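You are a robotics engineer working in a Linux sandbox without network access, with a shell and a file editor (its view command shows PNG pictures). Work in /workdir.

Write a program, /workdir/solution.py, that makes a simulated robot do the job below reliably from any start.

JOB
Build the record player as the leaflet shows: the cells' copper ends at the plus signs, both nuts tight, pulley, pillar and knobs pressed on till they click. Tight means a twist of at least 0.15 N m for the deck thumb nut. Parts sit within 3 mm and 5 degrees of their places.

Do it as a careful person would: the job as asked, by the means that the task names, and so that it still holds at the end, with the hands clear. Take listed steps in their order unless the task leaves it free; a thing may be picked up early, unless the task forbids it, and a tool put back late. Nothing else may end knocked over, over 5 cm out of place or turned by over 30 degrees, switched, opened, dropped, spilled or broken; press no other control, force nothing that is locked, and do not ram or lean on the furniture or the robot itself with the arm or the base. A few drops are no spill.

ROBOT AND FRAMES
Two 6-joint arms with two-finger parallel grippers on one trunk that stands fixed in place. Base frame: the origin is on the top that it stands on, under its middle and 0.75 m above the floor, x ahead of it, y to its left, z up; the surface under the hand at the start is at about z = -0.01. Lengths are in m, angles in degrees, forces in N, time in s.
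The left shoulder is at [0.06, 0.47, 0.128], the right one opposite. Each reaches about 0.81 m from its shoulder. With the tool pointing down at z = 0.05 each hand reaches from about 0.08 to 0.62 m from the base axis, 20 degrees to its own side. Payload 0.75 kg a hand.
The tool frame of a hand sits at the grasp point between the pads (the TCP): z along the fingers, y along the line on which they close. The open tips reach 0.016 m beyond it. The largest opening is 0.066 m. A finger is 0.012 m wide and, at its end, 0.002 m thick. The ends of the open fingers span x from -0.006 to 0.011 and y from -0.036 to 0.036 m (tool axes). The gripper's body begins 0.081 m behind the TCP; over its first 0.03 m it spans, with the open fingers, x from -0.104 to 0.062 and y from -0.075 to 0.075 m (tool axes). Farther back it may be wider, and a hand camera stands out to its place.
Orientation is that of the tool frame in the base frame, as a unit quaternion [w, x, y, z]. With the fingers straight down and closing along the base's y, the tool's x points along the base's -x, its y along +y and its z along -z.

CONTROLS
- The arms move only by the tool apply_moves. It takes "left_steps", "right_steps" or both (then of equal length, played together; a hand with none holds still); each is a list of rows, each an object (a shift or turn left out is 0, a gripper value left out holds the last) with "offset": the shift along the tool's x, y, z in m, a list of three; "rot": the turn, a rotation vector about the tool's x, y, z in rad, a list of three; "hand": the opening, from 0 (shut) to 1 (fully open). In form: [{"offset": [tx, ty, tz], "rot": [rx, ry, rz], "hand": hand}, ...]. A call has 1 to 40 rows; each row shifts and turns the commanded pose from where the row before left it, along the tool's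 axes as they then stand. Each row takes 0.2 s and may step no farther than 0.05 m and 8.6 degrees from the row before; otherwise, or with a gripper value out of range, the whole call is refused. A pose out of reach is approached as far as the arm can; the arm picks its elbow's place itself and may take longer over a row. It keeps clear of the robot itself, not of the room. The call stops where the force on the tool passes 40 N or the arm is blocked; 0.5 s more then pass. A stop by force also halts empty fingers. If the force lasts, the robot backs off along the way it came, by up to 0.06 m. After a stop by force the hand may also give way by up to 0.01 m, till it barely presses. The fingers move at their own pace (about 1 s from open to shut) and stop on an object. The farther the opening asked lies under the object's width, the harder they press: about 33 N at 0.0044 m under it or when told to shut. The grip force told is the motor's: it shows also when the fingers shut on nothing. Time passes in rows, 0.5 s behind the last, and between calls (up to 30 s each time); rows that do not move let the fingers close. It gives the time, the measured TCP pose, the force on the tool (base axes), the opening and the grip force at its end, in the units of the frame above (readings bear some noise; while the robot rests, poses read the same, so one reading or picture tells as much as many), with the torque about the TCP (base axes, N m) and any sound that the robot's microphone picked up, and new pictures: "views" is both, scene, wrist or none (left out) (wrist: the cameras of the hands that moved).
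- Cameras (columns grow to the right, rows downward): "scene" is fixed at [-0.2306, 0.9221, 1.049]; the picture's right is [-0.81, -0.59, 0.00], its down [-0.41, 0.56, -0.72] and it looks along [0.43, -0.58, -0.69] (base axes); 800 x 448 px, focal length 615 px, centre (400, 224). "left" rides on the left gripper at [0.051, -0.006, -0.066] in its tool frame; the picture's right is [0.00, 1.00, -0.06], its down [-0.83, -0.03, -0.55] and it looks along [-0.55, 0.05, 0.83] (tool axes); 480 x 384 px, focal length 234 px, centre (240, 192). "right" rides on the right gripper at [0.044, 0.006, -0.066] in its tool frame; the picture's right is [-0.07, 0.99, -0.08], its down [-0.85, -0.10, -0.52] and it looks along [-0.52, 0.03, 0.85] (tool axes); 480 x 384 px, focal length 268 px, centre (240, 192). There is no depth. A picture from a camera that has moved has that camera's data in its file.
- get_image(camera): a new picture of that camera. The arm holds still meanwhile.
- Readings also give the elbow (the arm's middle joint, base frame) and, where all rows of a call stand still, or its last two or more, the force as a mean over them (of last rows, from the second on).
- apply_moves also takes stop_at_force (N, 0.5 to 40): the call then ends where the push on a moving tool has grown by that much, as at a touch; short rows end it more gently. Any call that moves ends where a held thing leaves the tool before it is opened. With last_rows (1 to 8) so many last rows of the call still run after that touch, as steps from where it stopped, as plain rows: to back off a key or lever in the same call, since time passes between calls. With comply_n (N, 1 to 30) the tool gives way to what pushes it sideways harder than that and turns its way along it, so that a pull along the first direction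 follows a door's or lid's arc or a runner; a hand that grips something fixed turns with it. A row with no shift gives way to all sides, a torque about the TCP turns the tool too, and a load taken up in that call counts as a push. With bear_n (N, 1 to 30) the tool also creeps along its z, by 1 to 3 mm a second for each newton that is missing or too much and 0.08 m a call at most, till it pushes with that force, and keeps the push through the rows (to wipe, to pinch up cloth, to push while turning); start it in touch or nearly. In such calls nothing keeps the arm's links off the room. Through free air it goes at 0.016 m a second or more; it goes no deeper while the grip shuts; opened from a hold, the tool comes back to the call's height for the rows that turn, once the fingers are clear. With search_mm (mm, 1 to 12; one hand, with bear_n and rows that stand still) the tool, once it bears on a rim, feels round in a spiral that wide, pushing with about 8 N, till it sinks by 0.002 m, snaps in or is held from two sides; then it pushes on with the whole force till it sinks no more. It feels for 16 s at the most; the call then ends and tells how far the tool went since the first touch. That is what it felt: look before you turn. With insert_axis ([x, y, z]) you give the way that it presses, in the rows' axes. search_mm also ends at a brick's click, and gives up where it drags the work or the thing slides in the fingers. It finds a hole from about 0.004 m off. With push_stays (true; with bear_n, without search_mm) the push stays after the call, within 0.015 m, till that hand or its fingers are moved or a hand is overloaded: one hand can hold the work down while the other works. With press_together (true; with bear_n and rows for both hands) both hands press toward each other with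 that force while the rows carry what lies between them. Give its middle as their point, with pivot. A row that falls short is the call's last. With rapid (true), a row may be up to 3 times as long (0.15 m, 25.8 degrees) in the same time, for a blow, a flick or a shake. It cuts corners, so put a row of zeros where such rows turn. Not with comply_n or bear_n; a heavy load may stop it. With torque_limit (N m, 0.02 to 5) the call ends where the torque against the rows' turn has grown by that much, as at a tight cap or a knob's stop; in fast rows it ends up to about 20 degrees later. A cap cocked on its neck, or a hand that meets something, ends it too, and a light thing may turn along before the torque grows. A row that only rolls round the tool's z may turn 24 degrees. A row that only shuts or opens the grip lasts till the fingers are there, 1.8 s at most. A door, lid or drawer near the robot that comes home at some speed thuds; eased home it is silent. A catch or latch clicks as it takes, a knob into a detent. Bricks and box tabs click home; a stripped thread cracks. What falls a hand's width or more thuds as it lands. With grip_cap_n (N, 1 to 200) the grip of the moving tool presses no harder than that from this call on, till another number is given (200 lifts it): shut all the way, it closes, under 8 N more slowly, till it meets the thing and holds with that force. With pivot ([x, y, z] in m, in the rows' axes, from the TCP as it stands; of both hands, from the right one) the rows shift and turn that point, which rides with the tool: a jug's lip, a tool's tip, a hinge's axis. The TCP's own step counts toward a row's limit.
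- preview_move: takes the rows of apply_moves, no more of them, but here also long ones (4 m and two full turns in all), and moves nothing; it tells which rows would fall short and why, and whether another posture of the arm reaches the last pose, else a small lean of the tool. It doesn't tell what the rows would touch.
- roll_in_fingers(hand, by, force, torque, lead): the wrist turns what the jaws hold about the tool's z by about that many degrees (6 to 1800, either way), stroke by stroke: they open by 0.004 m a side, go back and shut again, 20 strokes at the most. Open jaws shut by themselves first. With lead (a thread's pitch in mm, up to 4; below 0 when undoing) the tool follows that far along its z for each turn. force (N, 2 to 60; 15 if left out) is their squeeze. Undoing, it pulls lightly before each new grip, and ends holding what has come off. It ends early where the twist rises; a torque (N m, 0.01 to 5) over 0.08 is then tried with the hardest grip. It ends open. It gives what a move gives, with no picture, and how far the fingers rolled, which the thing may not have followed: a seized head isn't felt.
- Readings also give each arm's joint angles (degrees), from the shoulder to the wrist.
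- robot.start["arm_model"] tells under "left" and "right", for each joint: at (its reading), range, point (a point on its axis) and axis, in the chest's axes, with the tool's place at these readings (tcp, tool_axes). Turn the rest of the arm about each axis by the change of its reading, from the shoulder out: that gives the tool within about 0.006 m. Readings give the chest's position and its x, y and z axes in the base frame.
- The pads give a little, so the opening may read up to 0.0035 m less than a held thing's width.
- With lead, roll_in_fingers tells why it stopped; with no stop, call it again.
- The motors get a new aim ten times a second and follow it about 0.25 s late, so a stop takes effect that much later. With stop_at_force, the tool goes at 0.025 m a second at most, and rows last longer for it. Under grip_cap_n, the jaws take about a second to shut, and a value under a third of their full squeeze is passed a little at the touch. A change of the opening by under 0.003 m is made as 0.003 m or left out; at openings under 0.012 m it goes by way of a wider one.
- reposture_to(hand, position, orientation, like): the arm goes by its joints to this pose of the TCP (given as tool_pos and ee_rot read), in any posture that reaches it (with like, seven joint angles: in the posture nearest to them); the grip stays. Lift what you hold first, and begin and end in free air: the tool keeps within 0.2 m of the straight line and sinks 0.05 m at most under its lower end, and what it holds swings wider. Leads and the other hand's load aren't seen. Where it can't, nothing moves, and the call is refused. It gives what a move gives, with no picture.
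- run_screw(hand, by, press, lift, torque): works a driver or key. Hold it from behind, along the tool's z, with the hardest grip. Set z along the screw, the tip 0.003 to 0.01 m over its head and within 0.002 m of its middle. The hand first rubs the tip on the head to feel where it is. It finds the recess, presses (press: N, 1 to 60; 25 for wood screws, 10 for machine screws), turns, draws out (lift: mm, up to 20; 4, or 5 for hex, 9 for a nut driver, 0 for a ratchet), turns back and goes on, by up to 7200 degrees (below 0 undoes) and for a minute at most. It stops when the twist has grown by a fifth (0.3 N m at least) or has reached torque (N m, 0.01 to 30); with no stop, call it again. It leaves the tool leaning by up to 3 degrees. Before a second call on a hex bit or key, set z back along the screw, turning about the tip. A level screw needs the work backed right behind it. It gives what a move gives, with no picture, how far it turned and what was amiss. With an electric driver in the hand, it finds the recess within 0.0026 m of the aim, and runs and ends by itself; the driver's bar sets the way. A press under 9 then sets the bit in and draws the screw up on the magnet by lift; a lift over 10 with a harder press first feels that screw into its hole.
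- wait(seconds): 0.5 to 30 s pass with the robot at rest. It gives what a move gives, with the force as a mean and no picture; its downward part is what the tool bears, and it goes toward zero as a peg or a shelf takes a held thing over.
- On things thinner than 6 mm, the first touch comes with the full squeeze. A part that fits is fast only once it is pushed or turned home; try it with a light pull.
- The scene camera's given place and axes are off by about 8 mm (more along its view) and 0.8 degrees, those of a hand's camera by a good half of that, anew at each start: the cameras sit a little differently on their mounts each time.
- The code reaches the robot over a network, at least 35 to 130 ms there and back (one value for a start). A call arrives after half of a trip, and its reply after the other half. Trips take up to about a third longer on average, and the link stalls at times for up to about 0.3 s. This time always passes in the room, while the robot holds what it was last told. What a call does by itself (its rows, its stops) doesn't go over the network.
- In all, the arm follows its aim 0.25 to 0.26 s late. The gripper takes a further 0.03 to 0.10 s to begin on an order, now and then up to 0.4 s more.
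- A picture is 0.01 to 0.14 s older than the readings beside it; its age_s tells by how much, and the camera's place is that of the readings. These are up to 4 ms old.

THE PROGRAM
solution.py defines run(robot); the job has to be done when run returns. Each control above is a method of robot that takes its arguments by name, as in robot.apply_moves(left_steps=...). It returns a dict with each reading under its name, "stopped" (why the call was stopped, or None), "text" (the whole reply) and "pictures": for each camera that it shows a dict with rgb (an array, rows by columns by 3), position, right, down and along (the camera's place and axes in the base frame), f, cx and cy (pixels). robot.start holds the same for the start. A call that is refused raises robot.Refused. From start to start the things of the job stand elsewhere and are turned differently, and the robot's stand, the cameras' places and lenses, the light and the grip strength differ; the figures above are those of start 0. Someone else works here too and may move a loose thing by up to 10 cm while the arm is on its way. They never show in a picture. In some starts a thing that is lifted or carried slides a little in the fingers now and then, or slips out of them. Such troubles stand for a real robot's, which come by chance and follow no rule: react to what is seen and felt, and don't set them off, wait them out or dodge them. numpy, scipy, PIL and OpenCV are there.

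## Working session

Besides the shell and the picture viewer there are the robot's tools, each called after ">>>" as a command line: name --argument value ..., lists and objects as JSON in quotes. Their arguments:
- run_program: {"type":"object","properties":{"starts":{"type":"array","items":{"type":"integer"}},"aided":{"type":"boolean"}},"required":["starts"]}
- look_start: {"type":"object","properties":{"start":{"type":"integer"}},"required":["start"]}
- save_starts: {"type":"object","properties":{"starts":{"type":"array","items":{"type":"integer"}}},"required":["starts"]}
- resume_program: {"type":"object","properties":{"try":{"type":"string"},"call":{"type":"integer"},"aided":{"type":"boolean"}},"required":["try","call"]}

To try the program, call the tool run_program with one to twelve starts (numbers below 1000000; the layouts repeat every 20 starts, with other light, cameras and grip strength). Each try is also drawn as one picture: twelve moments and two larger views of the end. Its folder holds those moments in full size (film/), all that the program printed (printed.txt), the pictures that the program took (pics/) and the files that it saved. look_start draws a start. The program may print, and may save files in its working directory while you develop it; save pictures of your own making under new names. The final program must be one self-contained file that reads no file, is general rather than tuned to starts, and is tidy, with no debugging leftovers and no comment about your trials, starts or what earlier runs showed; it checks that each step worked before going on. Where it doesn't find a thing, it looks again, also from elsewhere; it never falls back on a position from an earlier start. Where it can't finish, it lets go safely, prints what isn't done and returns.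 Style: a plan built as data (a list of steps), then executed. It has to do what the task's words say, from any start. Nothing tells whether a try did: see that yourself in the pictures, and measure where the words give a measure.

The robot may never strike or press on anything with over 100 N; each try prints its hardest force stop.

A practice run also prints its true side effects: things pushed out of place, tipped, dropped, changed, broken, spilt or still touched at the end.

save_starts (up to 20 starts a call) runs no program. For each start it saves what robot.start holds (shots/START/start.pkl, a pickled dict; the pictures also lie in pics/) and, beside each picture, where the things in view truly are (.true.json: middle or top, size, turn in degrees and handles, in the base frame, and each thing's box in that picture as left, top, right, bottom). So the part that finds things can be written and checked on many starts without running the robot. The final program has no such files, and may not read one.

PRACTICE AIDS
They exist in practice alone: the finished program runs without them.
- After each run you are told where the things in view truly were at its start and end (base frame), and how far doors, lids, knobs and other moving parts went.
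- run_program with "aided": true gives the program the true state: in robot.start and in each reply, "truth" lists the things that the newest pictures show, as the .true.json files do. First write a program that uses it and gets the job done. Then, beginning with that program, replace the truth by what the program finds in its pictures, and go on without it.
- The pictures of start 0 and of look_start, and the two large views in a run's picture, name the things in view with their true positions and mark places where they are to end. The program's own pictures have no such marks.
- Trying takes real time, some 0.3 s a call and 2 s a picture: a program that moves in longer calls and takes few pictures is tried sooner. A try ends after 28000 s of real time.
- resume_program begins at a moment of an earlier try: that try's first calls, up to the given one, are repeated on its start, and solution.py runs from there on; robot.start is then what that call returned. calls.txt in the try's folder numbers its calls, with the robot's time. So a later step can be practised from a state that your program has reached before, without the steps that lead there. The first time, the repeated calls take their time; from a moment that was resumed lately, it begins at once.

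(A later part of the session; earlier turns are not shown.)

```bash
cd /workdir && ls && wc -l src/*.py dev/*.py && cat src/00_head.py src/10_shape.py src/20_kit.py
```

```text
body.py
dev
pics
runs
shots
solution.py
src
start0
tmp
xlib.py
    92 src/00_head.py
   186 src/10_shape.py
   163 src/20_kit.py
   153 src/30_vision.py
   243 src/40_arm.py
   152 src/50_calibrate.py
   192 src/55_find.py
   133 src/58_scene.py
   165 src/60_plan.py
   151 src/70_handle.py
   161 src/80_steps.py
    63 dev/ba.py
     3 dev/bad.py
    73 dev/core.py
     2 dev/ed.py
    22 dev/fric.py
    11 dev/fric2.py
    25 dev/harness.py
     7 dev/ik1.py
    52 dev/kfit.py
    41 dev/log.py
    41 dev/m_case.py
    28 dev/m_finger.py
    29 dev/m_finger2.py
    41 dev/m_parts.py
    37 dev/measure.py
    17 dev/mk_groups.py
     1 dev/paints.py
    49 dev/refit.py
    16 dev/show.py
    22 dev/t_big.py
    10 dev/t_cal.py
    16 dev/t_cal2.py
    29 dev/t_col.py
    31 dev/t_find.py
    12 dev/t_kind.py
     8 dev/t_mis.py
    24 dev/t_route.py
     6 dev/t_scene.py
    41 dev/t_terms.py
    35 dev/views.py
  2583 total
"""Build the record player kit with two soft arms and their hand cameras."""
import copy
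import itertools
from dataclasses import dataclass, field

import cv2
import numpy as np
from scipy import ndimage
from scipy.linalg import block_diag
from scipy.spatial.transform import Rotation

MM = 0.001
DEG = np.pi / 180
EX, EY, EZ = np.eye(3)
HANDS = ("left", "right")


# ---------------------------------------------------------------------------
# Poses (4 x 4 matrices) and twists (shift, then rotation vector)
# ---------------------------------------------------------------------------

def norm(v):
    return np.linalg.norm(v, axis=-1)


def unit(v):
    v = np.asarray(v, float)
    return v / np.maximum(norm(v), 1e-12)[..., None]


def dot(a, b):
    return np.sum(a * b, axis=-1)


def angle(a, b):
    return np.arccos(np.clip(dot(unit(a), unit(b)), -1, 1))


def wrap(a):
    return (a + np.pi) % (2 * np.pi) - np.pi


def heading(v):
    return np.arctan2(v[1], v[0])


def turn(rotvec):
    return cv2.Rodrigues(np.array(rotvec, float))[0]


def rotvec(rotation):
    return Rotation.from_matrix(rotation).as_rotvec()


def swing(a, b):
    """The smallest rotation that takes direction a to direction b."""
    axis = np.cross(a, b)
    if norm(axis) < 1e-9:
        axis = np.cross(a, EX if abs(unit(a)[0]) < 0.9 else EY)
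    return turn(unit(axis) * angle(a, b))


def pose(place=(0, 0, 0), rotation=None):
    out = np.eye(4)
    out[:3, 3] = place
    if rotation is not None:
        out[:3, :3] = rotation
    return out


def inverse(frame):
    return pose(-frame[:3, 3] @ frame[:3, :3], frame[:3, :3].T)


def apply(frame, points):
    return np.asarray(points) @ frame[:3, :3].T + frame[:3, 3]


def shifted(frame, shift):
    return pose(frame[:3, 3] + shift, frame[:3, :3])


def turned(frame, rotation, about):
    return pose(about + rotation @ (frame[:3, 3] - about), rotation @ frame[:3, :3])


def from_twist(twist):
    return pose(twist[:3], turn(twist[3:6]))


def to_twist(frame):
    return np.r_[frame[:3, 3], rotvec(frame[:3, :3])]
# ---------------------------------------------------------------------------
# Shapes: turned and box-like pieces, given in millimetres
# ---------------------------------------------------------------------------

SQUARE = ((1, 1), (-1, 1), (-1, -1), (1, -1))


def crease_weight(paint, other):
    return 1.0 if paint != other else 0.0 if paint == "black" else 0.4


class Shape:
    """A rigid body as edges (for fitting), skin points (for colour) and solids (for hiding and clearance)."""

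    def __init__(self, scale=1.0, spacing=2.0):
        self.unit = scale * MM
        self.spacing = spacing
        self.edges = np.zeros((0, 17))   # point, tangent, both faces' normals and widths, rounding, weights
        self.limbs = np.zeros((0, 9))    # point on the axis, axis, radius, slope, side
        self.skin = np.zeros((0, 7))     # point, normal, paint
        self.solids = []                 # centre, axes, half sizes, round

    @property
    def middle(self):
        return (self.skin[:, :3].min(0) + self.skin[:, :3].max(0)) / 2

    def _edge(self, points, tangent, first, second, widths=(99, 99), rounding=0.0, rim=1.0, crease=1.0):
        """An edge weighs `rim` where only one of its faces is seen and `crease` where both are."""
        style = np.r_[np.r_[widths, rounding] * self.unit, rim, crease]
        columns = [np.broadcast_to(c, points.shape) for c in (points * self.unit, tangent, first, second)]
        self.edges = np.vstack([self.edges, np.hstack(columns + [np.tile(style, (len(points), 1))])])

    def _skin(self, points, normal, paint):
        if paint:
            rows = np.c_[points * self.unit, np.broadcast_to(normal, points.shape),
                         np.full(len(points), list(PAINTS).index(paint))]
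            self.skin = np.vstack([self.skin, rows])

    def _steps(self, length, least=1, coarser=1.0):
        count = max(least, int(length / (self.spacing * coarser) + 0.43))
        return (np.arange(count) + 0.5) / count

    def _spokes(self, radius, axis, least=12, coarser=1.0):
        around = 2 * np.pi * self._steps(2 * np.pi * radius, least, coarser)
        return np.c_[np.cos(around), np.sin(around), 0 * around] @ swing(EZ, axis).T

    def solid(self, centre, half, axes=np.eye(3), is_round=False):
        self.solids.append((np.array(centre) * self.unit, axes, np.array(half) * self.unit, is_round))
        return self

    def line(self, start, end, first=EZ, second=EZ, **style):
        start, end = np.array(start, float), np.array(end, float)
        points = start + np.outer(self._steps(norm(end - start), 2), end - start)
        self._edge(points, unit(end - start), first, second, **style)
        return self

    def polygon(self, corners, **style):
        for start, end in zip(corners, np.roll(corners, -1, axis=0)):
            self.line(start, end, **style)
        return self

    def circle(self, centre, radius, normal=EZ, least=20, **style):
        spokes = self._spokes(radius, normal, least)
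        self._edge(centre + radius * spokes, np.cross(normal, spokes), normal, normal, **style)
        return self

    def patch(self, centre, half, paint, coarser=2.0):
        grid = itertools.product(*((2 * self._steps(2 * h, 1, coarser) - 1) * h for h in half), [0])
        self._skin(np.array(list(grid)) + centre, EZ, paint)
        return self

    def lathe(self, profile, at=(0, 0, 0), axis=EZ, rounding=0.0, filled=True):
        """A turned piece. Profile rows are radius, height and the next face's paint; the body is on their left."""
        at, axis = np.array(at, float), np.array(axis, float)
        corners = np.array([row[:2] for row in profile], float)
        runs = np.diff(corners, axis=0)
        normals = unit(np.c_[runs[:, 1], -runs[:, 0]])
        for i, ((radius, height), before, after) in enumerate(zip(corners[1:-1], normals, normals[1:])):
            spokes = self._spokes(radius, axis)
            bend = before[0] * after[1] - before[1] * after[0]
            self._edge(at + radius * spokes + height * axis, np.cross(axis, spokes),
                       before[0] * spokes + before[1] * axis, after[0] * spokes + after[1] * axis,
                       widths=norm(runs[i:i + 2]) * (1 if bend else 3),
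                       rounding=rounding * (bend > 0.9 and before[0] + after[0] > 0),
                       rim=float(bend > 0.01), crease=crease_weight(profile[i][2], profile[i + 1][2]))
        for start, run, normal, row in zip(corners, runs, normals, profile):
            for radius, height in start + np.outer(self._steps(norm(run), 0, 2.0), run):
                spokes = self._spokes(radius, axis, 3, 2.0)
                self._skin(at + radius * spokes + height * axis, normal[0] * spokes + normal[1] * axis, row[2])
            if run[1] < 1.2 or normal[0] < 0.3:
                continue
            for (radius, height), side in itertools.product(start + np.outer(self._steps(run[1]), run), (1, -1)):
                limb = np.r_[(at + height * axis) * self.unit, axis, radius * self.unit, run[0] / run[1], side]
                self.limbs = np.vstack([self.limbs, limb])
            slices = 1 + int(abs(run[0]) / 3) if filled else 0
            for radius, height in start + np.outer((np.arange(slices) + 0.5) / max(slices, 1), run):
                radius -= abs(run[0]) / slices / 2
                self.solid(at + height * axis, (radius, radius, run[1] / slices / 2), swing(EZ, axis), True)
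        return self

    def block(self, low, high, paint=None, rounding=0.0, filled=True):
        low, high = np.array(low, float), np.array(high, float)
        centre, half, axes = (low + high) / 2, abs(high - low) / 2, np.eye(3)
        for i, a, b in itertools.product(range(3), (1, -1), (1, -1)):
            first, second = a * axes[i - 1], b * axes[i - 2]
            middle = centre + (first + second) * half
            self.line(middle - axes[i] * half, middle + axes[i] * half, first, second, rounding=rounding,
                      widths=(2 * half[i - 2], 2 * half[i - 1]), crease=crease_weight(paint, paint))
        for i, side in itertools.product(range(3), (1, -1)):
            ticks = [[side] if j == i else 2 * self._steps(2 * half[j], 1, 2.0) - 1 for j in range(3)]
            self._skin(centre + np.array(list(itertools.product(*ticks))) * half, side * axes[i], paint)
        return self.solid(centre, half) if filled else self

    def tray(self, centre, half, wall, low, floor, high, paint):
        """Four upright walls round an open rectangle."""
        (x, y), (a, b) = centre, half
        inner = np.array([(x + i * (a - wall), y + j * (b - wall), 0) for i, j in SQUARE])
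        outer = np.array([(x + i * a, y + j * b, 0) for i, j in SQUARE])
        style = dict(widths=(wall, high - low), crease=crease_weight(paint, paint))
        self.polygon(inner + floor * EZ)
        for i, out in enumerate((EX, EY, -EX, -EY)):
            self.line(*outer[[i - 1, i]] + high * EZ, EZ, out, **style)
            self.line(*inner[[i - 1, i]] + high * EZ, EZ, -out, **style)
            self.line(*outer[[i - 1, i]] + low * EZ, -EZ, out, rim=0.5)
            self.line(outer[i] + low * EZ, outer[i] + high * EZ, out, np.cross(EZ, out), crease=0.0)
        for side in (1, -1):
            for middle, size in (((x + side * (a - wall / 2), y), (wall / 2, b)),
                                 ((x, y + side * (b - wall / 2)), (a, wall / 2))):
                self.solid((*middle, (low + high) / 2), (*size, (high - low) / 2))
                self.patch((*middle, high), size, paint)
        return self

    def outline(self, eye, resolution):
        """Points, their shifts by rounding, tangents and weights of the edges as seen from the eye.

        Edges that face away weigh nothing, nor do creases within `resolution` (an angle) of the next edge.
        """
        point, tangent, first, second = (self.edges[:, i:i + 3] for i in (0, 3, 6, 9))
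        rounding, as_rim, as_crease = self.edges[:, 14:].T
        ray = unit(eye - point)
        facing = np.c_[dot(first, ray), dot(second, ray)]
        crease = facing.min(1) > 0
        rim = (facing.max(1) > 0.05) & ~crease
        out = unit(np.cross(tangent, ray))
        out = np.where(crease[:, None], unit(first + second), out * np.sign(dot(out, first + second))[:, None])
        inset = rounding[:, None] * (out - first - second)
        apart = (facing * self.edges[:, 12:14]).min(1) > resolution * norm(eye - point)
        weight = rim * as_rim + apart * as_crease * np.where(rounding > 0, 0.6, 1.0)
        centre, axis = self.limbs[:, :3], self.limbs[:, 3:6]
        radius, slope, side = self.limbs[:, 6:].T
        height = dot(eye - centre, axis)
        across = eye - centre - height[:, None] * axis
        cosine = (radius + slope * height) / np.maximum(norm(across), 1e-9)
        sine = side * np.sqrt(np.clip(1 - cosine ** 2, 0, 1))
        spoke = np.clip(cosine, -1, 1)[:, None] * unit(across) + sine[:, None] * np.cross(axis, unit(across))
        limb_weight = (abs(cosine) < 0.95) * norm(across) / norm(eye - centre)
        return (np.vstack([point, centre + radius[:, None] * spoke]), np.vstack([inset, 0 * spoke]),
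                np.vstack([tangent, unit(axis + slope[:, None] * spoke)]), np.r_[weight, limb_weight])

    def hides(self, points, eye):
        """Which of the points lie behind this body, seen from the eye (all in its own frame)."""
        if not self.solids:
            return np.zeros(len(points), bool)
        centre, axes, half, is_round = (np.array(column) for column in zip(*self.solids))
        start = (points - centre[:, None]) @ axes
        ray = (eye - centre[:, None]) @ axes - start + 1e-12
        half = half[:, None] - 0.35 * MM
        a, b = (-half - start) / ray, (half - start) / ray
        enter, leave = np.maximum(np.minimum(a, b).max(-1), 0), np.minimum(np.maximum(a, b).min(-1), 1)
        start, ray = start[..., :2], ray[..., :2]
        nearest = np.clip(-dot(start, ray) / dot(ray, ray), enter, leave)
        beside = is_round[:, None] & (norm(start + nearest[..., None] * ray) > half[..., 0])
        return ((enter < leave) & ~beside).any(0)

    def distance(self, points):
        """Signed distance from points in this body's frame to its solids; far ones get a lower bound."""
        radius = max(norm(centre) + norm(half) for centre, _, half, _ in self.solids)
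        distance = norm(points) - radius
        near = distance < 0.06
        nearest, points = np.inf, points[near]
        for centre, axes, half, is_round in self.solids:
            local = abs((points - centre) @ axes)
            gap = np.c_[norm(local[:, :2]), local[:, 2]] - half[1:] if is_round else local - half
            nearest = np.minimum(nearest, norm(np.maximum(gap, 0)) + np.minimum(gap.max(-1), 0))
        distance[near] = nearest
        return distance
# ---------------------------------------------------------------------------
# The kit at its nominal size (mm); the deck's axes are the case's when it is on
# ---------------------------------------------------------------------------

# Colours against the board's grey: log red/green, log blue/green and log brightness; means, then spreads.
PAINTS = {
    "grey": ((0.0, 0.0, 0.0), (0.05, 0.05, 0.25)),
    "cream": ((0.06, -0.15, 0.55), (0.05, 0.06, 0.2)),
    "wood": ((0.43, -0.42, -0.1), (0.08, 0.12, 0.3)),
    "pine": ((0.29, -0.47, -0.3), (0.08, 0.1, 0.4)),
    "black": ((0.05, -0.06, -1.0), (0.06, 0.09, 0.4)),
    "dark": ((0.03, -0.03, -0.75), (0.05, 0.06, 0.3)),
    "steel": ((0.05, -0.06, 0.2), (0.06, 0.08, 0.45)),
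    "brass": ((0.27, -0.85, -0.3), (0.08, 0.22, 0.35)),
    "copper": ((0.58, -0.62, -0.5), (0.12, 0.2, 0.35)),
    "brown": ((0.28, -0.18, -0.65), (0.09, 0.1, 0.35)),
    "red": ((0.82, -0.07, -0.35), (0.24, 0.13, 0.35)),
    "teal": ((-0.53, -0.02, -0.25), (0.14, 0.08, 0.35)),
    "blue": ((-0.1, 0.3, -0.8), (0.1, 0.14, 0.35)),
}

FLOOR, RIM, DECK_TOP = 10, 45, 49
BOARD_HALF, BOARD_THICKNESS = (430, 180), 12
STUDS = ((122, -82), (-122, 82))
HOLDERS = ((-60, 36), (-60, -36))
KNOB_SHAFTS = ((36, -80), (76, -80))
MOTOR_AXIS, SPEAKER_AXIS, PILLAR_AXIS, IDLER_AXIS, PLATTER_AXIS = (61.5, 65.8), (70, -20), (108, 55), (37.5, 65.8), (-35, 5)
ARM_REST, TUBE_HEIGHT = (108, -12.2), 9


def build_board(shape):
    shape.spacing = 15
    return shape.block((*np.negative(BOARD_HALF), -BOARD_THICKNESS), (*BOARD_HALF, 0), "grey")


def build_case(shape):
    shape.spacing = 5
    shape.tray((0, 0), (140, 100), 8, 3.6, FLOOR, RIM, "wood").solid((0, 0, FLOOR / 2), (132, 92, FLOOR / 2))
    shape.spacing = 3
    for x, y in HOLDERS:
        shape.tray((x, y), (29.6, 16.9), 3.4, FLOOR, FLOOR, 20.3, "black")
        for sign, paint in ((42, "red"), (-42, "black")):
            shape.polygon([(x + sign + 9 * i, y + 9 * j, FLOOR) for i, j in SQUARE])
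            for i, j in SQUARE:
                shape.patch((x + sign + 5.5 * i, y + 5.5 * j, FLOOR), (2, 2), paint, 0.6)
    for x, y in STUDS:
        shape.block((x - 10, y - 10, FLOOR), (x + 10, y + 10, RIM), "pine")
        shape.lathe([(3, RIM, "steel"), (3, 63, "steel"), (0, 63, None)], (x, y, 0), rounding=1)
    for axis, outer, inner, top in ((MOTOR_AXIS, 18.3, 15.5, 18), (SPEAKER_AXIS, 17.6, 14.2, 16)):
        shape.lathe([(outer + 5, FLOOR, None), (outer, FLOOR, "black"), (outer, top, "black"), (inner, top, "black"),
                     (inner, FLOOR, None), (0, FLOOR, None)], (*axis, 0), filled=False)
    return shape


def build_deck(shape):
    shape.spacing = 6
    shape.block((-140, -100, RIM - DECK_TOP), (140, 100, 0), "cream")
    shape.spacing = 2
    for axis, radius in ((STUDS[0], 3.3), (STUDS[1], 3.3), (MOTOR_AXIS, 6.4), (PILLAR_AXIS, 4.9)):
        shape.circle((*axis, 0), radius)
    shape.lathe([(15, 0, None), (11.7, 0, "steel"), (11.7, 15.5, "steel"), (0, 15.5, None)], (*PLATTER_AXIS, 0),
                rounding=2)
    for axis, collar, top in ((IDLER_AXIS, 4.8, 14.4), (KNOB_SHAFTS[0], 2.9, 11.8), (KNOB_SHAFTS[1], 2.9, 11.8)):
        shape.lathe([(9, 0, None), (5.9, 0, "steel"), (5.9, collar, "steel"), (2.9, collar, "steel"),
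                     (2.9, top, "steel"), (0, top, None)], (*axis, 0), rounding=0.5)
    x, y = ARM_REST
    shape.block((x - 7.5, y - 3.55, 0), (x + 7.5, y + 3.55, 20.8), "black")
    for side in (1, -1):
        shape.block((x + 4.5 * side, y - 3.55, 20.8), (x + 7.5 * side, y + 3.55, 29), "black")
    return shape


def build_tone_arm(shape):
    shape.lathe([(0, 0, "steel"), (9, 0, "steel"), (9, 18, "steel"), (0, 18, None)], rounding=0.5)
    shape.lathe([(3, -91, "steel"), (3, -8.5, None)], (0, 0, TUBE_HEIGHT), EY)
    shape.lathe([(4, 8.5, "steel"), (4, 16, "steel"), (2.9, 16, "steel"), (2.9, 34.4, "steel"), (0, 34.4, None)],
                (0, 0, TUBE_HEIGHT), EY, rounding=0.4)
    return shape.block((-7.5, -113.6, 1), (7.5, -91, 13.3), "red", rounding=0.6)


def turned_from(*profile, rounding=0.6):
    return lambda shape: shape.lathe(profile, rounding=rounding)


def ring(radius, height, bore, paint):
    return turned_from((0, 0, None), (bore, 0, paint), (radius, 0, paint), (radius, height, paint),
                       (bore, height, None), (0, height, None))


@dataclass(frozen=True)
class Hold:
    """A round portion of a part that the fingers can take across."""
    middle: tuple
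    width: float
    bite: float                 # how far the fingertips reach beyond the middle
    axis: tuple = (0, 0, 1)
    along_x: bool = False       # the fingers should close along the part's x


@dataclass(frozen=True)
class Kind:
    name: str
    build: object
    holds: tuple = ()
    paint: str = None           # the colour that gives it away
    mark: tuple = None          # the middle and the radius of that colour
    tilts: tuple = (0,)         # the ways it may lie: turns about its y axis, in degrees
    is_round: bool = True       # the same all round its z axis
    two_way: bool = False       # the same upside down
    rim: tuple = None           # the radius and the height of a circle that shows from above
    kilos: float = 0.0


BOARD = Kind("board", build_board)
CASE = Kind("case", build_case)
DECK = Kind("deck", build_deck, (Hold((*PLATTER_AXIS, 8), 23.4, 5.3, along_x=True),), is_round=False, kilos=0.2)
SPEAKER = Kind(
    "speaker",
    turned_from((0, 0, "steel"), (14, 0, "steel"), (14, 17, "steel"), (26, 17, "steel"), (26, 27, "steel"),
                (23, 27, "dark"), (23, 28, "dark"), (0, 28, None), rounding=1.0),
    (Hold((0, 0, 22), 52, 8),), "dark", (0, 0, 24, 20), (0, 25, 57, 180), rim=(25, 27), kilos=0.06)
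MOTOR = Kind(
    "motor",
    turned_from((0, 0, "steel"), (14.8, 0, "steel"), (14.8, 11.2, "blue"), (14.8, 21, "steel"), (14.8, 30, "steel"),
                (5, 30, "steel"), (5, 44, "steel"), (2, 44, "steel"), (2, 53, "steel"), (0, 53, None), rounding=1.0),
    (Hold((0, 0, 21), 30, 7),), "blue", (0, 0, 16, 24), (0, 25, 90), rim=(15, 30), kilos=0.06)
CELL = Kind(
    "cell",
    turned_from((0, -25, "teal"), (12.8, -25, "teal"), (12.8, 9.2, "copper"), (12.8, 24, "copper"), (0, 24, None),
                rounding=1.2),
    (Hold((0, 0, 0), 26, 6),), "teal", (0, 0, -8, 14), (70, 90, 110, 0, 180), kilos=0.06)
NUT = Kind("nut", ring(12.1, 12, 2.8, "brass"), (Hold((0, 0, 6), 25, 3.5),), "brass", (0, 0, 7, 12), (0, 30, 90),
           two_way=True, rim=(12, 11))
PULLEY = Kind("pulley", ring(6.9, 12, 1.9, "brass"), (Hold((0, 0, 6), 14, 3.5),), "brass", (0, 0, 7, 7), (0, 90),
              two_way=True)
WEIGHT = Kind("counterweight", ring(8.85, 13.8, 3.05, "brass"), (Hold((0, 0, 6.9), 18, 4.4),), "brass", (0, 0, 7, 9),
              (0, 67, 90), two_way=True)
KNOB = Kind(
    "knob",
    turned_from((0, 0, None), (3, 0, "brown"), (10.8, 0, "brown"), (10.8, 16, "brown"), (0, 16, None), rounding=1.6),
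    (Hold((0, 0, 8), 22, 5.5),), "brown", (0, 0, 9, 11), (0, 30, 90, 180), rim=(10.5, 15))
IDLER = Kind(
    "idler",
    turned_from((0, 0, "red"), (15.9, 0, "red"), (15.9, 9, "red"), (11.2, 9, "steel"), (11.2, 9.8, "steel"),
                (2.7, 9.8, None), (0, 9.8, None), rounding=0.5),
    (Hold((0, 0, 5), 32, 2.5),), "red", (0, 0, 7, 20), (0, 25, 90, 180))
PILLAR = Kind(
    "pillar",
    turned_from((0, 0, "steel"), (4.3, 0, "steel"), (4.3, 10, "dark"), (10.9, 10, "dark"), (10.9, 26, "dark"),
                (2.8, 26, "steel"), (2.8, 40, "steel"), (0, 40, None)),
    (Hold((0, 0, 18), 22, 5.3),), "dark", (0, 0, 18, 11), (0, 75, 90, 105))
PLATTER = Kind(
    "platter",
    turned_from((0, 0, "steel"), (77.9, 0, "steel"), (77.9, 8.5, "steel"), (73.8, 8.5, "dark"), (73.8, 10, "dark"),
                (18.6, 10, "steel"), (18.6, 22, "steel"), (2.5, 22, "steel"), (2.5, 25, "steel"), (0, 25, None),
                rounding=1.2),
    (Hold((0, 0, 16), 38, 3.4),), "dark", (0, 0, 10, 75), (0, 8), rim=(76, 9), kilos=0.25)
TONE_ARM = Kind("tone arm", build_tone_arm,
                (Hold((0, 0, 9), 18, 6, along_x=True), Hold((0, -35, TUBE_HEIGHT), 6, 4, (0, 1, 0))),
                "red", (0, -102, 8, 10), (0, 90, -90), is_round=False)
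STAND = Kind("pillar's stand", lambda shape: shape.block((-12, -12, 0), (12, 12, 12), "cream").circle((0, 0, 12), 5.5),
             (), "cream", (0, 0, 9, 13), is_round=False)
KINDS = (SPEAKER, MOTOR, CELL, NUT, PULLEY, WEIGHT, KNOB, IDLER, PILLAR, PLATTER, TONE_ARM, STAND)
```

```bash
cd /workdir && cat src/30_vision.py src/40_arm.py
```

```text
# ---------------------------------------------------------------------------
# Pictures, and fitting shapes to their edges
# ---------------------------------------------------------------------------

OPPONENT = np.array([[1 / 3, 1 / 3, 1 / 3], [0.8, -0.8, 0], [0.35, 0.35, -0.7]], np.float32)


class View:
    """One picture with its camera's pose; `free` marks the pixels that the robot itself does not cover."""

    def __init__(self, rgb, focal, centre, camera_pose):
        self.rgb = np.ascontiguousarray(rgb, np.uint8)
        self.focal, self.centre, self.pose = focal, np.array(centre) - 0.5, camera_pose
        self.free = np.ones(self.rgb.shape[:2], np.uint8)
        self.memo = {}

    def seen_from(self, frame):
        """The same picture with its camera's pose given in another frame."""
        other = copy.copy(self)
        other.pose = inverse(frame) @ self.pose
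        return other

    def slopes(self):
        """Colour gradients along columns and rows, and the contrast that counts as a clear edge at each pixel."""
        if "slopes" not in self.memo:
            colour = cv2.GaussianBlur(self.rgb.astype(np.float32) @ OPPONENT.T, (0, 0), 0.7)
            clear = 1.2 + 0.02 * cv2.GaussianBlur(colour[..., 0], (0, 0), 2.0)
            self.memo["slopes"] = cv2.Scharr(colour, -1, 1, 0) / 32, cv2.Scharr(colour, -1, 0, 1) / 32, clear
        return self.memo["slopes"]

    def edge_field(self):
        """The edges, widened a little, as vectors of twice their normal's direction."""
        if "field" not in self.memo:
            by_column, by_row, clear = self.slopes()
            doubled = ((by_column + 1j * by_row) ** 2).sum(-1)
            self.memo["field"] = ndimage.gaussian_filter(doubled / (abs(doubled) + 1.5 * clear ** 2), 0.7)
        return self.memo["field"]

    def project(self, points):
        local = (points - self.pose[:3, 3]) @ self.pose[:3, :3]
        return local[..., :2] / np.maximum(local[..., 2:], 1e-4) * self.focal + self.centre

    def rays(self, pixels):
        flat = (np.asarray(pixels) - self.centre) / self.focal
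        return unit(np.concatenate([flat, np.ones_like(flat[..., :1])], -1)) @ self.pose[:3, :3].T

    def shows(self, points):
        return lookup(self.free, self.project(points)) > 0


def lookup(image, pixels):
    """The image's values at the nearest pixels; zero outside it."""
    column, row = np.moveaxis(np.rint(np.clip(pixels, -1, 9999)).astype(np.int32), -1, 0)
    height, width = image.shape[:2]
    inside = (column >= 0) & (column < width) & (row >= 0) & (row < height)
    values = image[np.where(inside, row, 0), np.where(inside, column, 0)]
    return values * inside.reshape(inside.shape + (1,) * (image.ndim - 2))


def sample(image, pixels):
    return cv2.remap(image, pixels.astype(np.float32), None, cv2.INTER_CUBIC, borderMode=cv2.BORDER_REPLICATE)


def unhidden(view, shape, where, points, wanted, others):
    """The numbers of those wanted points of a placed shape that nothing hides from the view."""
    eye = apply(inverse(where), view.pose[:3, 3])
    index = np.flatnonzero(wanted & view.shows(apply(where, points)))
    index = index[~shape.hides(points[index], eye)]
    for other in others:
        index = index[~other.hides(apply(where, points[index]), view.pose[:3, 3])]
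    return index


def visible_outline(view, shape, where, others=(), reach=2.0):
    """The edge points of a placed shape that the view can show: index, point, image normal and weight."""
    eye = apply(inverse(where), view.pose[:3, 3])
    points, insets, tangents, weight = shape.outline(eye, (reach + 1.5) / view.focal)
    index = unhidden(view, shape, where, points, weight > 0, others)
    points = (points + insets)[index]
    step = view.project(apply(where, points + 1e-5 * tangents[index])) - view.project(apply(where, points))
    return index, points, unit(np.c_[step[:, 1], -step[:, 0]]), weight[index]


def find_edges(view, pixels, normals, reach):
    """Along each normal, the offset of the likeliest edge and how clear it is (0 to 1)."""
    offsets = np.arange(-int(2 * reach) - 1, int(2 * reach) + 2) / 2
    line = pixels[:, None] + offsets[:, None] * normals[:, None]
    side = np.c_[-normals[:, 1], normals[:, 0]][:, None]
    by_column, by_row, clear = view.slopes()
    by_column, by_row = (sum(sample(g, line + k * side) for k in (-1.2, 0, 1.2)) / 3 for g in (by_column, by_row))
    nx, ny = normals[:, None, :1], normals[:, None, 1:]
    across, along = norm(by_column * nx + by_row * ny), norm(by_row * nx - by_column * ny)
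    strength = np.maximum(across - along, 0) / sample(clear, line)
    before, here, after = across[:, :-2], across[:, 1:-1], across[:, 2:]
    strength = (strength * lookup(view.free, line))[:, 1:-1] * (here >= before) * (here > after)
    found = offsets[1:-1] + 0.25 * (before - after) / np.minimum(before - 2 * here + after, -1e-6)
    appeal = strength / (strength + 2.5) * np.exp(-(offsets[1:-1] / reach) ** 2)
    best = np.arange(len(pixels)), appeal.argmax(1)
    return np.clip(found[best], -reach - 1, reach + 1), strength[best] ** 2 / (strength[best] ** 2 + 0.5)


@dataclass
class Fit:
    pose: np.ndarray
    information: np.ndarray
    support: float      # share of the expected outline that the pictures confirm
    seen: float         # how many outline points were in view
    stretch: float = 0.0        # by what share the shape looks larger than it is modelled


def fit_shape(shape, views, start, trust, reaches=(5, 3, 2, 1.5), others=(), slack=0.0, expected=None):
    """Refine a shape's pose on image edges.

    `trust` is the information matrix of the expected pose, for twists in the shape's frame;
    `slack` is how far each camera may stand off its given place.
    """
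    where = start
    expected = start if expected is None else expected
    for reach in reaches:
        terms = []
        for view in views:
            _, points, normals, weight = visible_outline(view, shape, where, others, reach)
            if len(points) < 4:
                continue
            offset, clear = find_edges(view, view.project(apply(where, points)), normals, reach)
            into = inverse(view.pose) @ where
            local = apply(into, points)
            pull = np.c_[normals, -dot(normals, local[:, :2]) / local[:, 2]] * view.focal / local[:, 2:]
            pull = pull @ into[:3, :3]
            play = normals * slack * view.focal / local[:, 2:]
            terms.append((np.c_[pull, np.cross(points, pull)], play, offset, clear, weight, dot(pull, points)))
        if not terms:
            return Fit(where, np.zeros((6, 6)), 0.0, 0.0)
        offset, clear, weight, growth = (np.concatenate([term[i] for term in terms]) for i in (2, 3, 4, 5))
        jacobian = np.c_[np.vstack([term[0] for term in terms]), block_diag(*(term[1] for term in terms))]
        prior = block_diag(trust, np.eye(2 * len(terms)))
        drift = np.r_[to_twist(inverse(where) @ expected), np.zeros(2 * len(terms))]
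        miss = offset
        for width in np.array([0.7, 0.45, 0.3, 0.3]) * reach:
            share = weight * clear / (1 + (miss / width) ** 2) ** 2 / (0.4 * reach) ** 2
            normal = jacobian.T @ (jacobian * share[:, None])
            step = np.linalg.solve(normal + prior, jacobian.T @ (share * offset) + prior @ drift)
            miss = offset - jacobian @ step
        where = where @ from_twist(step)
    support = np.sum(weight * clear * np.exp(-(miss / 0.9) ** 2)) / np.sum(weight)
    growth -= jacobian @ np.linalg.solve(normal + prior, jacobian.T @ (share * growth))
    return Fit(where, normal[:6, :6], support, np.sum(weight), share * growth @ miss / (share * growth @ growth + 1))


def trusting(where, shift, spin, axes=None):
    """Information matrix for a pose known to within these shifts and spins, given along some axes."""
    into = (np.eye(3) if axes is None else axes).T @ where[:3, :3]
    return block_diag(*(into.T @ np.diag(np.ones(3) / np.square(spread)) @ into for spread in (shift, spin)))
# ---------------------------------------------------------------------------
# The arms: kinematics, sag and friction, and moves
# ---------------------------------------------------------------------------

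UPPER_ARM, UPPER_BEND, FOREARM, WRIST_TO_TCP = 0.30586, 0.19596, 0.3, 0.19977
LONGEST_REACH = 0.6035
JOINT_LOW = np.radians([-170, -100, 19, -120, 12, -171])
JOINT_HIGH = np.radians([170, 67, 160, 120, 123, 171])
STIFFNESS = np.array([70.0, 360, 340, 70, 70, 10])          # N m / rad
FRICTION = np.radians([0.2, 0.2, 0.3, 0.1, 0.12, 0.33])     # the lag of each unloaded joint
FRICTION_PER_LOAD = np.radians([0, 0.06, 0.06, 0, 0, 0])
FULL_OPENING = 0.066
FINGERTIP = 15.9 * MM       # along the tool's z
PAD_MIDDLE, PAD_HALF = 3.7 * MM, 5.1 * MM       # along the tool's x
DOWN = np.diag([-1.0, 1, -1])


def about(axis, angles):
    """Rotations about a coordinate axis, for an array of angles."""
    i, j = (axis + 1) % 3, (axis + 2) % 3
    out = np.zeros(np.shape(angles) + (3, 3))
    out[..., axis, axis] = 1
    out[..., i, i] = out[..., j, j] = np.cos(angles)
    out[..., j, i] = np.sin(angles)
    out[..., i, j] = -out[..., j, i]
    return out


def leaning(yaw, lean=0.0):
    """Tool axes with the fingers down, the camera looking along yaw and the tips swung that way by lean."""
    return about(2, yaw) @ about(1, -np.asarray(lean)) @ DOWN


class Chain:
    """The nominal kinematics of one arm; joints and poses may come in batches."""

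    def __init__(self, shoulder):
        self.shoulder = np.array(shoulder, float)

    def links(self, joints):
        """A point on each joint's axis, the axes, and the tool's pose."""
        q = np.moveaxis(joints, -1, 0)
        waist = about(2, q[0])
        elbow = self.shoulder + UPPER_ARM * (waist @ about(1, q[1] + UPPER_BEND))[..., 2]
        forearm = waist @ about(1, q[1] + q[2]) @ about(2, q[3])
        wrist = elbow + FOREARM * forearm[..., 2]
        tool = np.zeros(q.shape[1:] + (4, 4)) + np.eye(4)
        tool[..., :3, :3] = forearm @ about(1, q[4]) @ about(2, q[5])
        tool[..., :3, 3] = wrist + WRIST_TO_TCP * tool[..., :3, 2]
        shoulder = self.shoulder + 0 * elbow
        axes = waist[..., 2], waist[..., 1], waist[..., 1], forearm[..., 2], forearm[..., 1], tool[..., :3, 2]
        return np.stack([shoulder, shoulder, elbow, wrist, wrist, wrist], -2), np.stack(axes, -2), tool

    def tool(self, joints):
        return self.links(joints)[2]

    def jacobian(self, joints):
        points, axes, tool = self.links(joints)
        return np.c_[np.cross(axes, tool[:3, 3] - points), axes].T

    def gravity(self, joints, load=0.0):
        """The torque of the arm's own weight and of a load (kg) on each joint."""
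        points, axes, tool = self.links(joints)
        shoulder, _, elbow, wrist = points[:4]
        torque = np.zeros(6)
        for kilos, centre, carried_by in ((0.8, shoulder + 0.68 * (elbow - shoulder), 2),
                                          (0.74, elbow + 0.63 * (wrist - elbow), 3),
                                          (0.8, wrist + tool[:3, :3] @ (-0.012, 0, 0.085), 5), (load, tool[:3, 3], 5)):
            torque[:carried_by] += dot(np.cross(centre - points, -9.81 * kilos * EZ), axes)[:carried_by]
        return torque

    def joints(self, tool):
        """Joint angles for a tool pose; out of reach, the elbow comes out straighter than its limit."""
        x, y, z = np.moveaxis(tool[..., :3, 3] - WRIST_TO_TCP * tool[..., :3, 2] - self.shoulder, -1, 0)
        cosine = (x * x + y * y + z * z - UPPER_ARM ** 2 - FOREARM ** 2) / (2 * UPPER_ARM * FOREARM)
        bend = np.arccos(np.clip(cosine, -1, 1))
        lift = np.arctan2(np.hypot(x, y), z) - np.arctan2(FOREARM * np.sin(bend), UPPER_ARM + FOREARM * np.cos(bend))
        waist = np.arctan2(y, x)
        rest = np.swapaxes(about(2, waist) @ about(1, lift + bend), -1, -2) @ tool[..., :3, :3]
        return np.stack([waist, lift - UPPER_BEND, bend + UPPER_BEND,
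                         np.arctan2(rest[..., 1, 2], rest[..., 0, 2]), np.arccos(np.clip(rest[..., 2, 2], -1, 1)),
                         np.arctan2(rest[..., 2, 1], -rest[..., 2, 0])], -1)


class Trouble(Exception):
    """A step did not go as planned; it may be tried again."""


class Arm:
    """One arm. Joint angles are the motors' readings; poses are true ones, as far as the arm is calibrated."""

    def __init__(self, robot, name):
        self.robot, self.name = robot, name
        model = robot.start["arm_model"][name]
        self.chain = Chain(np.add(model["point"][1], (0, 0, robot.start["chest position"][2])))
        self.side = np.sign(self.chain.shoulder[1])
        self.zero_error = np.zeros(6)       # true joint angles minus their readings
        self.stand_error = self.wrist_error = np.eye(4)
        self.lag = np.zeros((2, 6))         # what the friction model misses, going down and going up
        self.held = self.hold = self.grip = None    # the part in the fingers, by what, and its pose in the tool frame
        self.sounds = []
        self.read(robot.start)
        self.aim = self.joints - self.sag(self.joints)
        shot = robot.start["pictures"][name]
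        axes = Rotation.from_matrix(np.transpose([shot["right"], shot["down"], shot["along"]])).as_matrix()
        self.mount = inverse(self.tool) @ pose(shot["position"], axes)      # the camera in the tool frame

    def read(self, reply):
        """Take in a reply; the finely given tool place sharpens the rounded joint angles."""
        value = {key[len(self.name) + 1:]: item for key, item in reply.items() if key.startswith(self.name + "_")}
        rough = np.radians(np.delete(value["joint angles"], 2)) * np.where((1, 0, 0, 1, 0, 1), -self.side, 1)
        tool = self.chain.tool(rough)
        rows = np.vstack([self.chain.jacobian(rough)[:3] / (0.08 * MM), np.eye(6) / (0.03 * DEG)])
        miss = np.r_[(value["tool_pos"] - tool[:3, 3]) / (0.08 * MM), np.zeros(6)]
        self.joints = rough + np.linalg.lstsq(rows, miss, rcond=None)[0]
        self.force = np.array(value.get("mean force", value["ft_force"]), float)
        self.torque = np.array(value["ft_torque"], float)
        self.opening, self.squeeze = value["grip_width"], value["grip_force"]

    @property
    def tool(self):
        return self.tool_at(self.joints)

    def tool_at(self, joints):
        return self.stand_error @ self.chain.tool(joints + self.zero_error) @ self.wrist_error

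    def joints_for(self, tool):
        return self.chain.joints(inverse(self.stand_error) @ tool @ inverse(self.wrist_error)) - self.zero_error

    def reaches(self, tool):
        joints = self.joints_for(tool)
        return ((joints > JOINT_LOW) & (joints < JOINT_HIGH)).all(-1)

    def sag(self, joints):
        return self.chain.gravity(joints, self.held.kind.kilos if self.held else 0.0) / STIFFNESS

    def friction(self, joints):
        return FRICTION + FRICTION_PER_LOAD * abs(self.chain.gravity(joints))

    def lead(self, joints, way):
        """How far the aim must lie from these joint angles for each joint to arrive going that way."""
        return way * self.friction(joints) + abs(way) * np.where(way > 0, self.lag[1], self.lag[0]) - self.sag(joints)

    def send(self, aims, opening=None, rest=0, **options):
        """Lead the motors' aim through these joint angles, one row each unless a step is too long for that."""
        rows, poses = [], [self.chain.tool(self.aim)]
        for aim in aims:
            step = to_twist(inverse(poses[-1]) @ self.chain.tool(aim))
            count = int(max(norm(step[:3]) / 0.045, norm(step[3:]) / (8 * DEG), abs(aim - self.aim).max() / 0.5)) + 1
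            poses += list(self.chain.tool(np.linspace(self.aim, aim, count + 1)[1:]))
            self.aim = np.array(aim)
        for before, after in zip(poses, poses[1:]):
            step = to_twist(inverse(before) @ after)
            rows.append({"offset": step[:3].tolist(), "rot": step[3:].tolist()})
        rows += [{} for _ in range(max(rest, not rows))]
        if opening is not None:
            rows[0]["hand"] = float(np.clip(opening / FULL_OPENING, 0, 1))
        for first in range(0, len(rows), 40):
            reply = self.robot.apply_moves(**{self.name + "_steps": rows[first:first + 40]}, **options)
            self.read(reply)
            self.sounds += [line for line in reply["text"].splitlines() if "sound" in line]
            if reply["stopped"] or "out of reach" in reply["text"]:
                self.aim = self.joints - self.sag(self.joints)
                raise Trouble(f"the {self.name} arm was stopped: {reply['stopped'] or 'out of reach'}")

    def aims_along(self, path):
        """Aims that lie ahead of these joint angles by the sag and the friction; and each joint's last run."""
        aims, before, run = [], self.joints, np.zeros(6)
        slack = 0.7 * self.friction(before)
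        idle = np.clip(self.aim - before + self.sag(before), -slack, slack)
        for joints in path:
            step = (joints - before) * (abs(joints - before) > 0.025 * DEG)
            run, before = np.where(step * run < 0, 0, run) + step, before + step
            aims.append(joints + self.lead(joints, np.sign(run)) + idle * (run == 0))
        return np.array(aims), run

    def follow(self, path, **options):
        """Move through free air along joint angles, and learn from where the arm comes to rest."""
        aims, run = self.aims_along(path)
        self.send(aims, **options)
        miss = np.clip(path[-1] - self.joints, -0.5 * DEG, 0.5 * DEG)
        self.lag[(run > 0).astype(int), range(6)] += 0.4 * miss * (abs(run) > 0.3 * DEG)
        self.lag = np.clip(self.lag, -0.6 * DEG, 0.6 * DEG)

    def creep(self, tool, force=np.zeros(3), **options):
        """Make for a pose close by, which something may bar, and push with a force besides."""
        goal = np.clip(self.joints_for(tool), JOINT_LOW, JOINT_HIGH)
        aim = self.aims_along([goal])[0][0] + force @ self.chain.jacobian(goal + self.zero_error)[:3] / STIFFNESS
        self.send([self.aim + share * (aim - self.aim) for share in (0.7, 1.0)], **options)

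    def go(self, stations, pace=1.0, **options):
        """Move through joint angles at an even pace, easing in and out."""
        corners = [self.joints] + list(stations)
        fine = np.vstack([np.linspace(a, b, 12) for a, b in zip(corners, corners[1:])])
        tools = self.chain.tool(fine)
        turns = Rotation.from_matrix(np.swapaxes(tools[:-1, :3, :3], 1, 2) @ tools[1:, :3, :3]).magnitude()
        shifts = np.diff(tools[:, :3, 3], axis=0) * (1, 1, 2)
        length = np.r_[0, np.cumsum(np.maximum(norm(shifts) / 0.04, turns / (7 * DEG)) + 1e-9)] / pace
        speed = np.r_[0.4, np.ones(int(length[-1])), 0.6, 0.25, 0.08] if length[-1] > 0.1 else np.array([0.7, 0.3])
        marks = np.cumsum(speed) / speed.sum() * length[-1]
        self.follow(np.transpose([np.interp(marks, length, column) for column in fine.T]), **options)

    def slide(self, tool, **options):
        """Move in a straight line to a tool pose."""
        step = to_twist(inverse(self.tool) @ tool)
        shares = np.linspace(0, 1, 2 + int(norm(step[:3]) / 0.01))[1:]
        stations = [self.joints_for(self.tool @ from_twist(share * step)) for share in shares]
        self.go(np.clip(stations, JOINT_LOW, JOINT_HIGH), **options)

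    def fingers(self, opening, **options):
        self.send([], opening=opening, **options)

    def picture(self):
        shot = self.robot.get_image(camera=self.name)["pictures"][self.name]
        return HandView(self, shot)


class HandView(View):
    """A hand camera's picture, with the arm's readings at that moment."""

    def __init__(self, arm, shot):
        super().__init__(shot["rgb"], shot["f"], (shot["cx"], shot["cy"]), arm.mount)
        self.arm, self.joints, self.opening = arm, arm.joints, arm.opening
        self.place()

    def place(self):
        """Apply the arm's present calibration, and mask the fingers."""
        self.pose = self.arm.mount
        self.free = np.ones_like(self.free)
        for side, beam in itertools.product((1, -1), FINGER_BEAMS):
            corners = np.array([(x, side * (self.opening / 2 / MM + y), z)
                                for z, *edges, thick in beam for x in edges for y in (0, thick)]) * MM
            cv2.fillConvexPoly(self.free, cv2.convexHull(np.rint(self.project(corners)).astype(np.int32)), 0)
        self.free = cv2.erode(self.free, np.ones((5, 5)), borderValue=0)
        self.tool = self.arm.tool_at(self.joints)
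        self.pose = self.tool @ self.arm.mount


# Cross-sections of a finger's beams and bridge: z, from x, to x, thickness (mm, tool axes).
FINGER_BEAMS = (((15.9, -1.5, 8.8, 0.9), (-5.3, -4.9, 4.7, 8), (-35, -9.6, 0, 16.5), (-62, -15, -5, 19)),
                ((15.9, -1.5, 8.8, 0.9), (-5.3, 4.7, 14.1, 7.5), (-38, 13.5, 22.5, 17.5)),
                ((-38, 13.5, 22.5, 17.5), (-47, 20, 31, 20), (-60, 20, 31, 20)),
                ((-55, -14, 30, 20), (-70, -14, 24, 20)))
```

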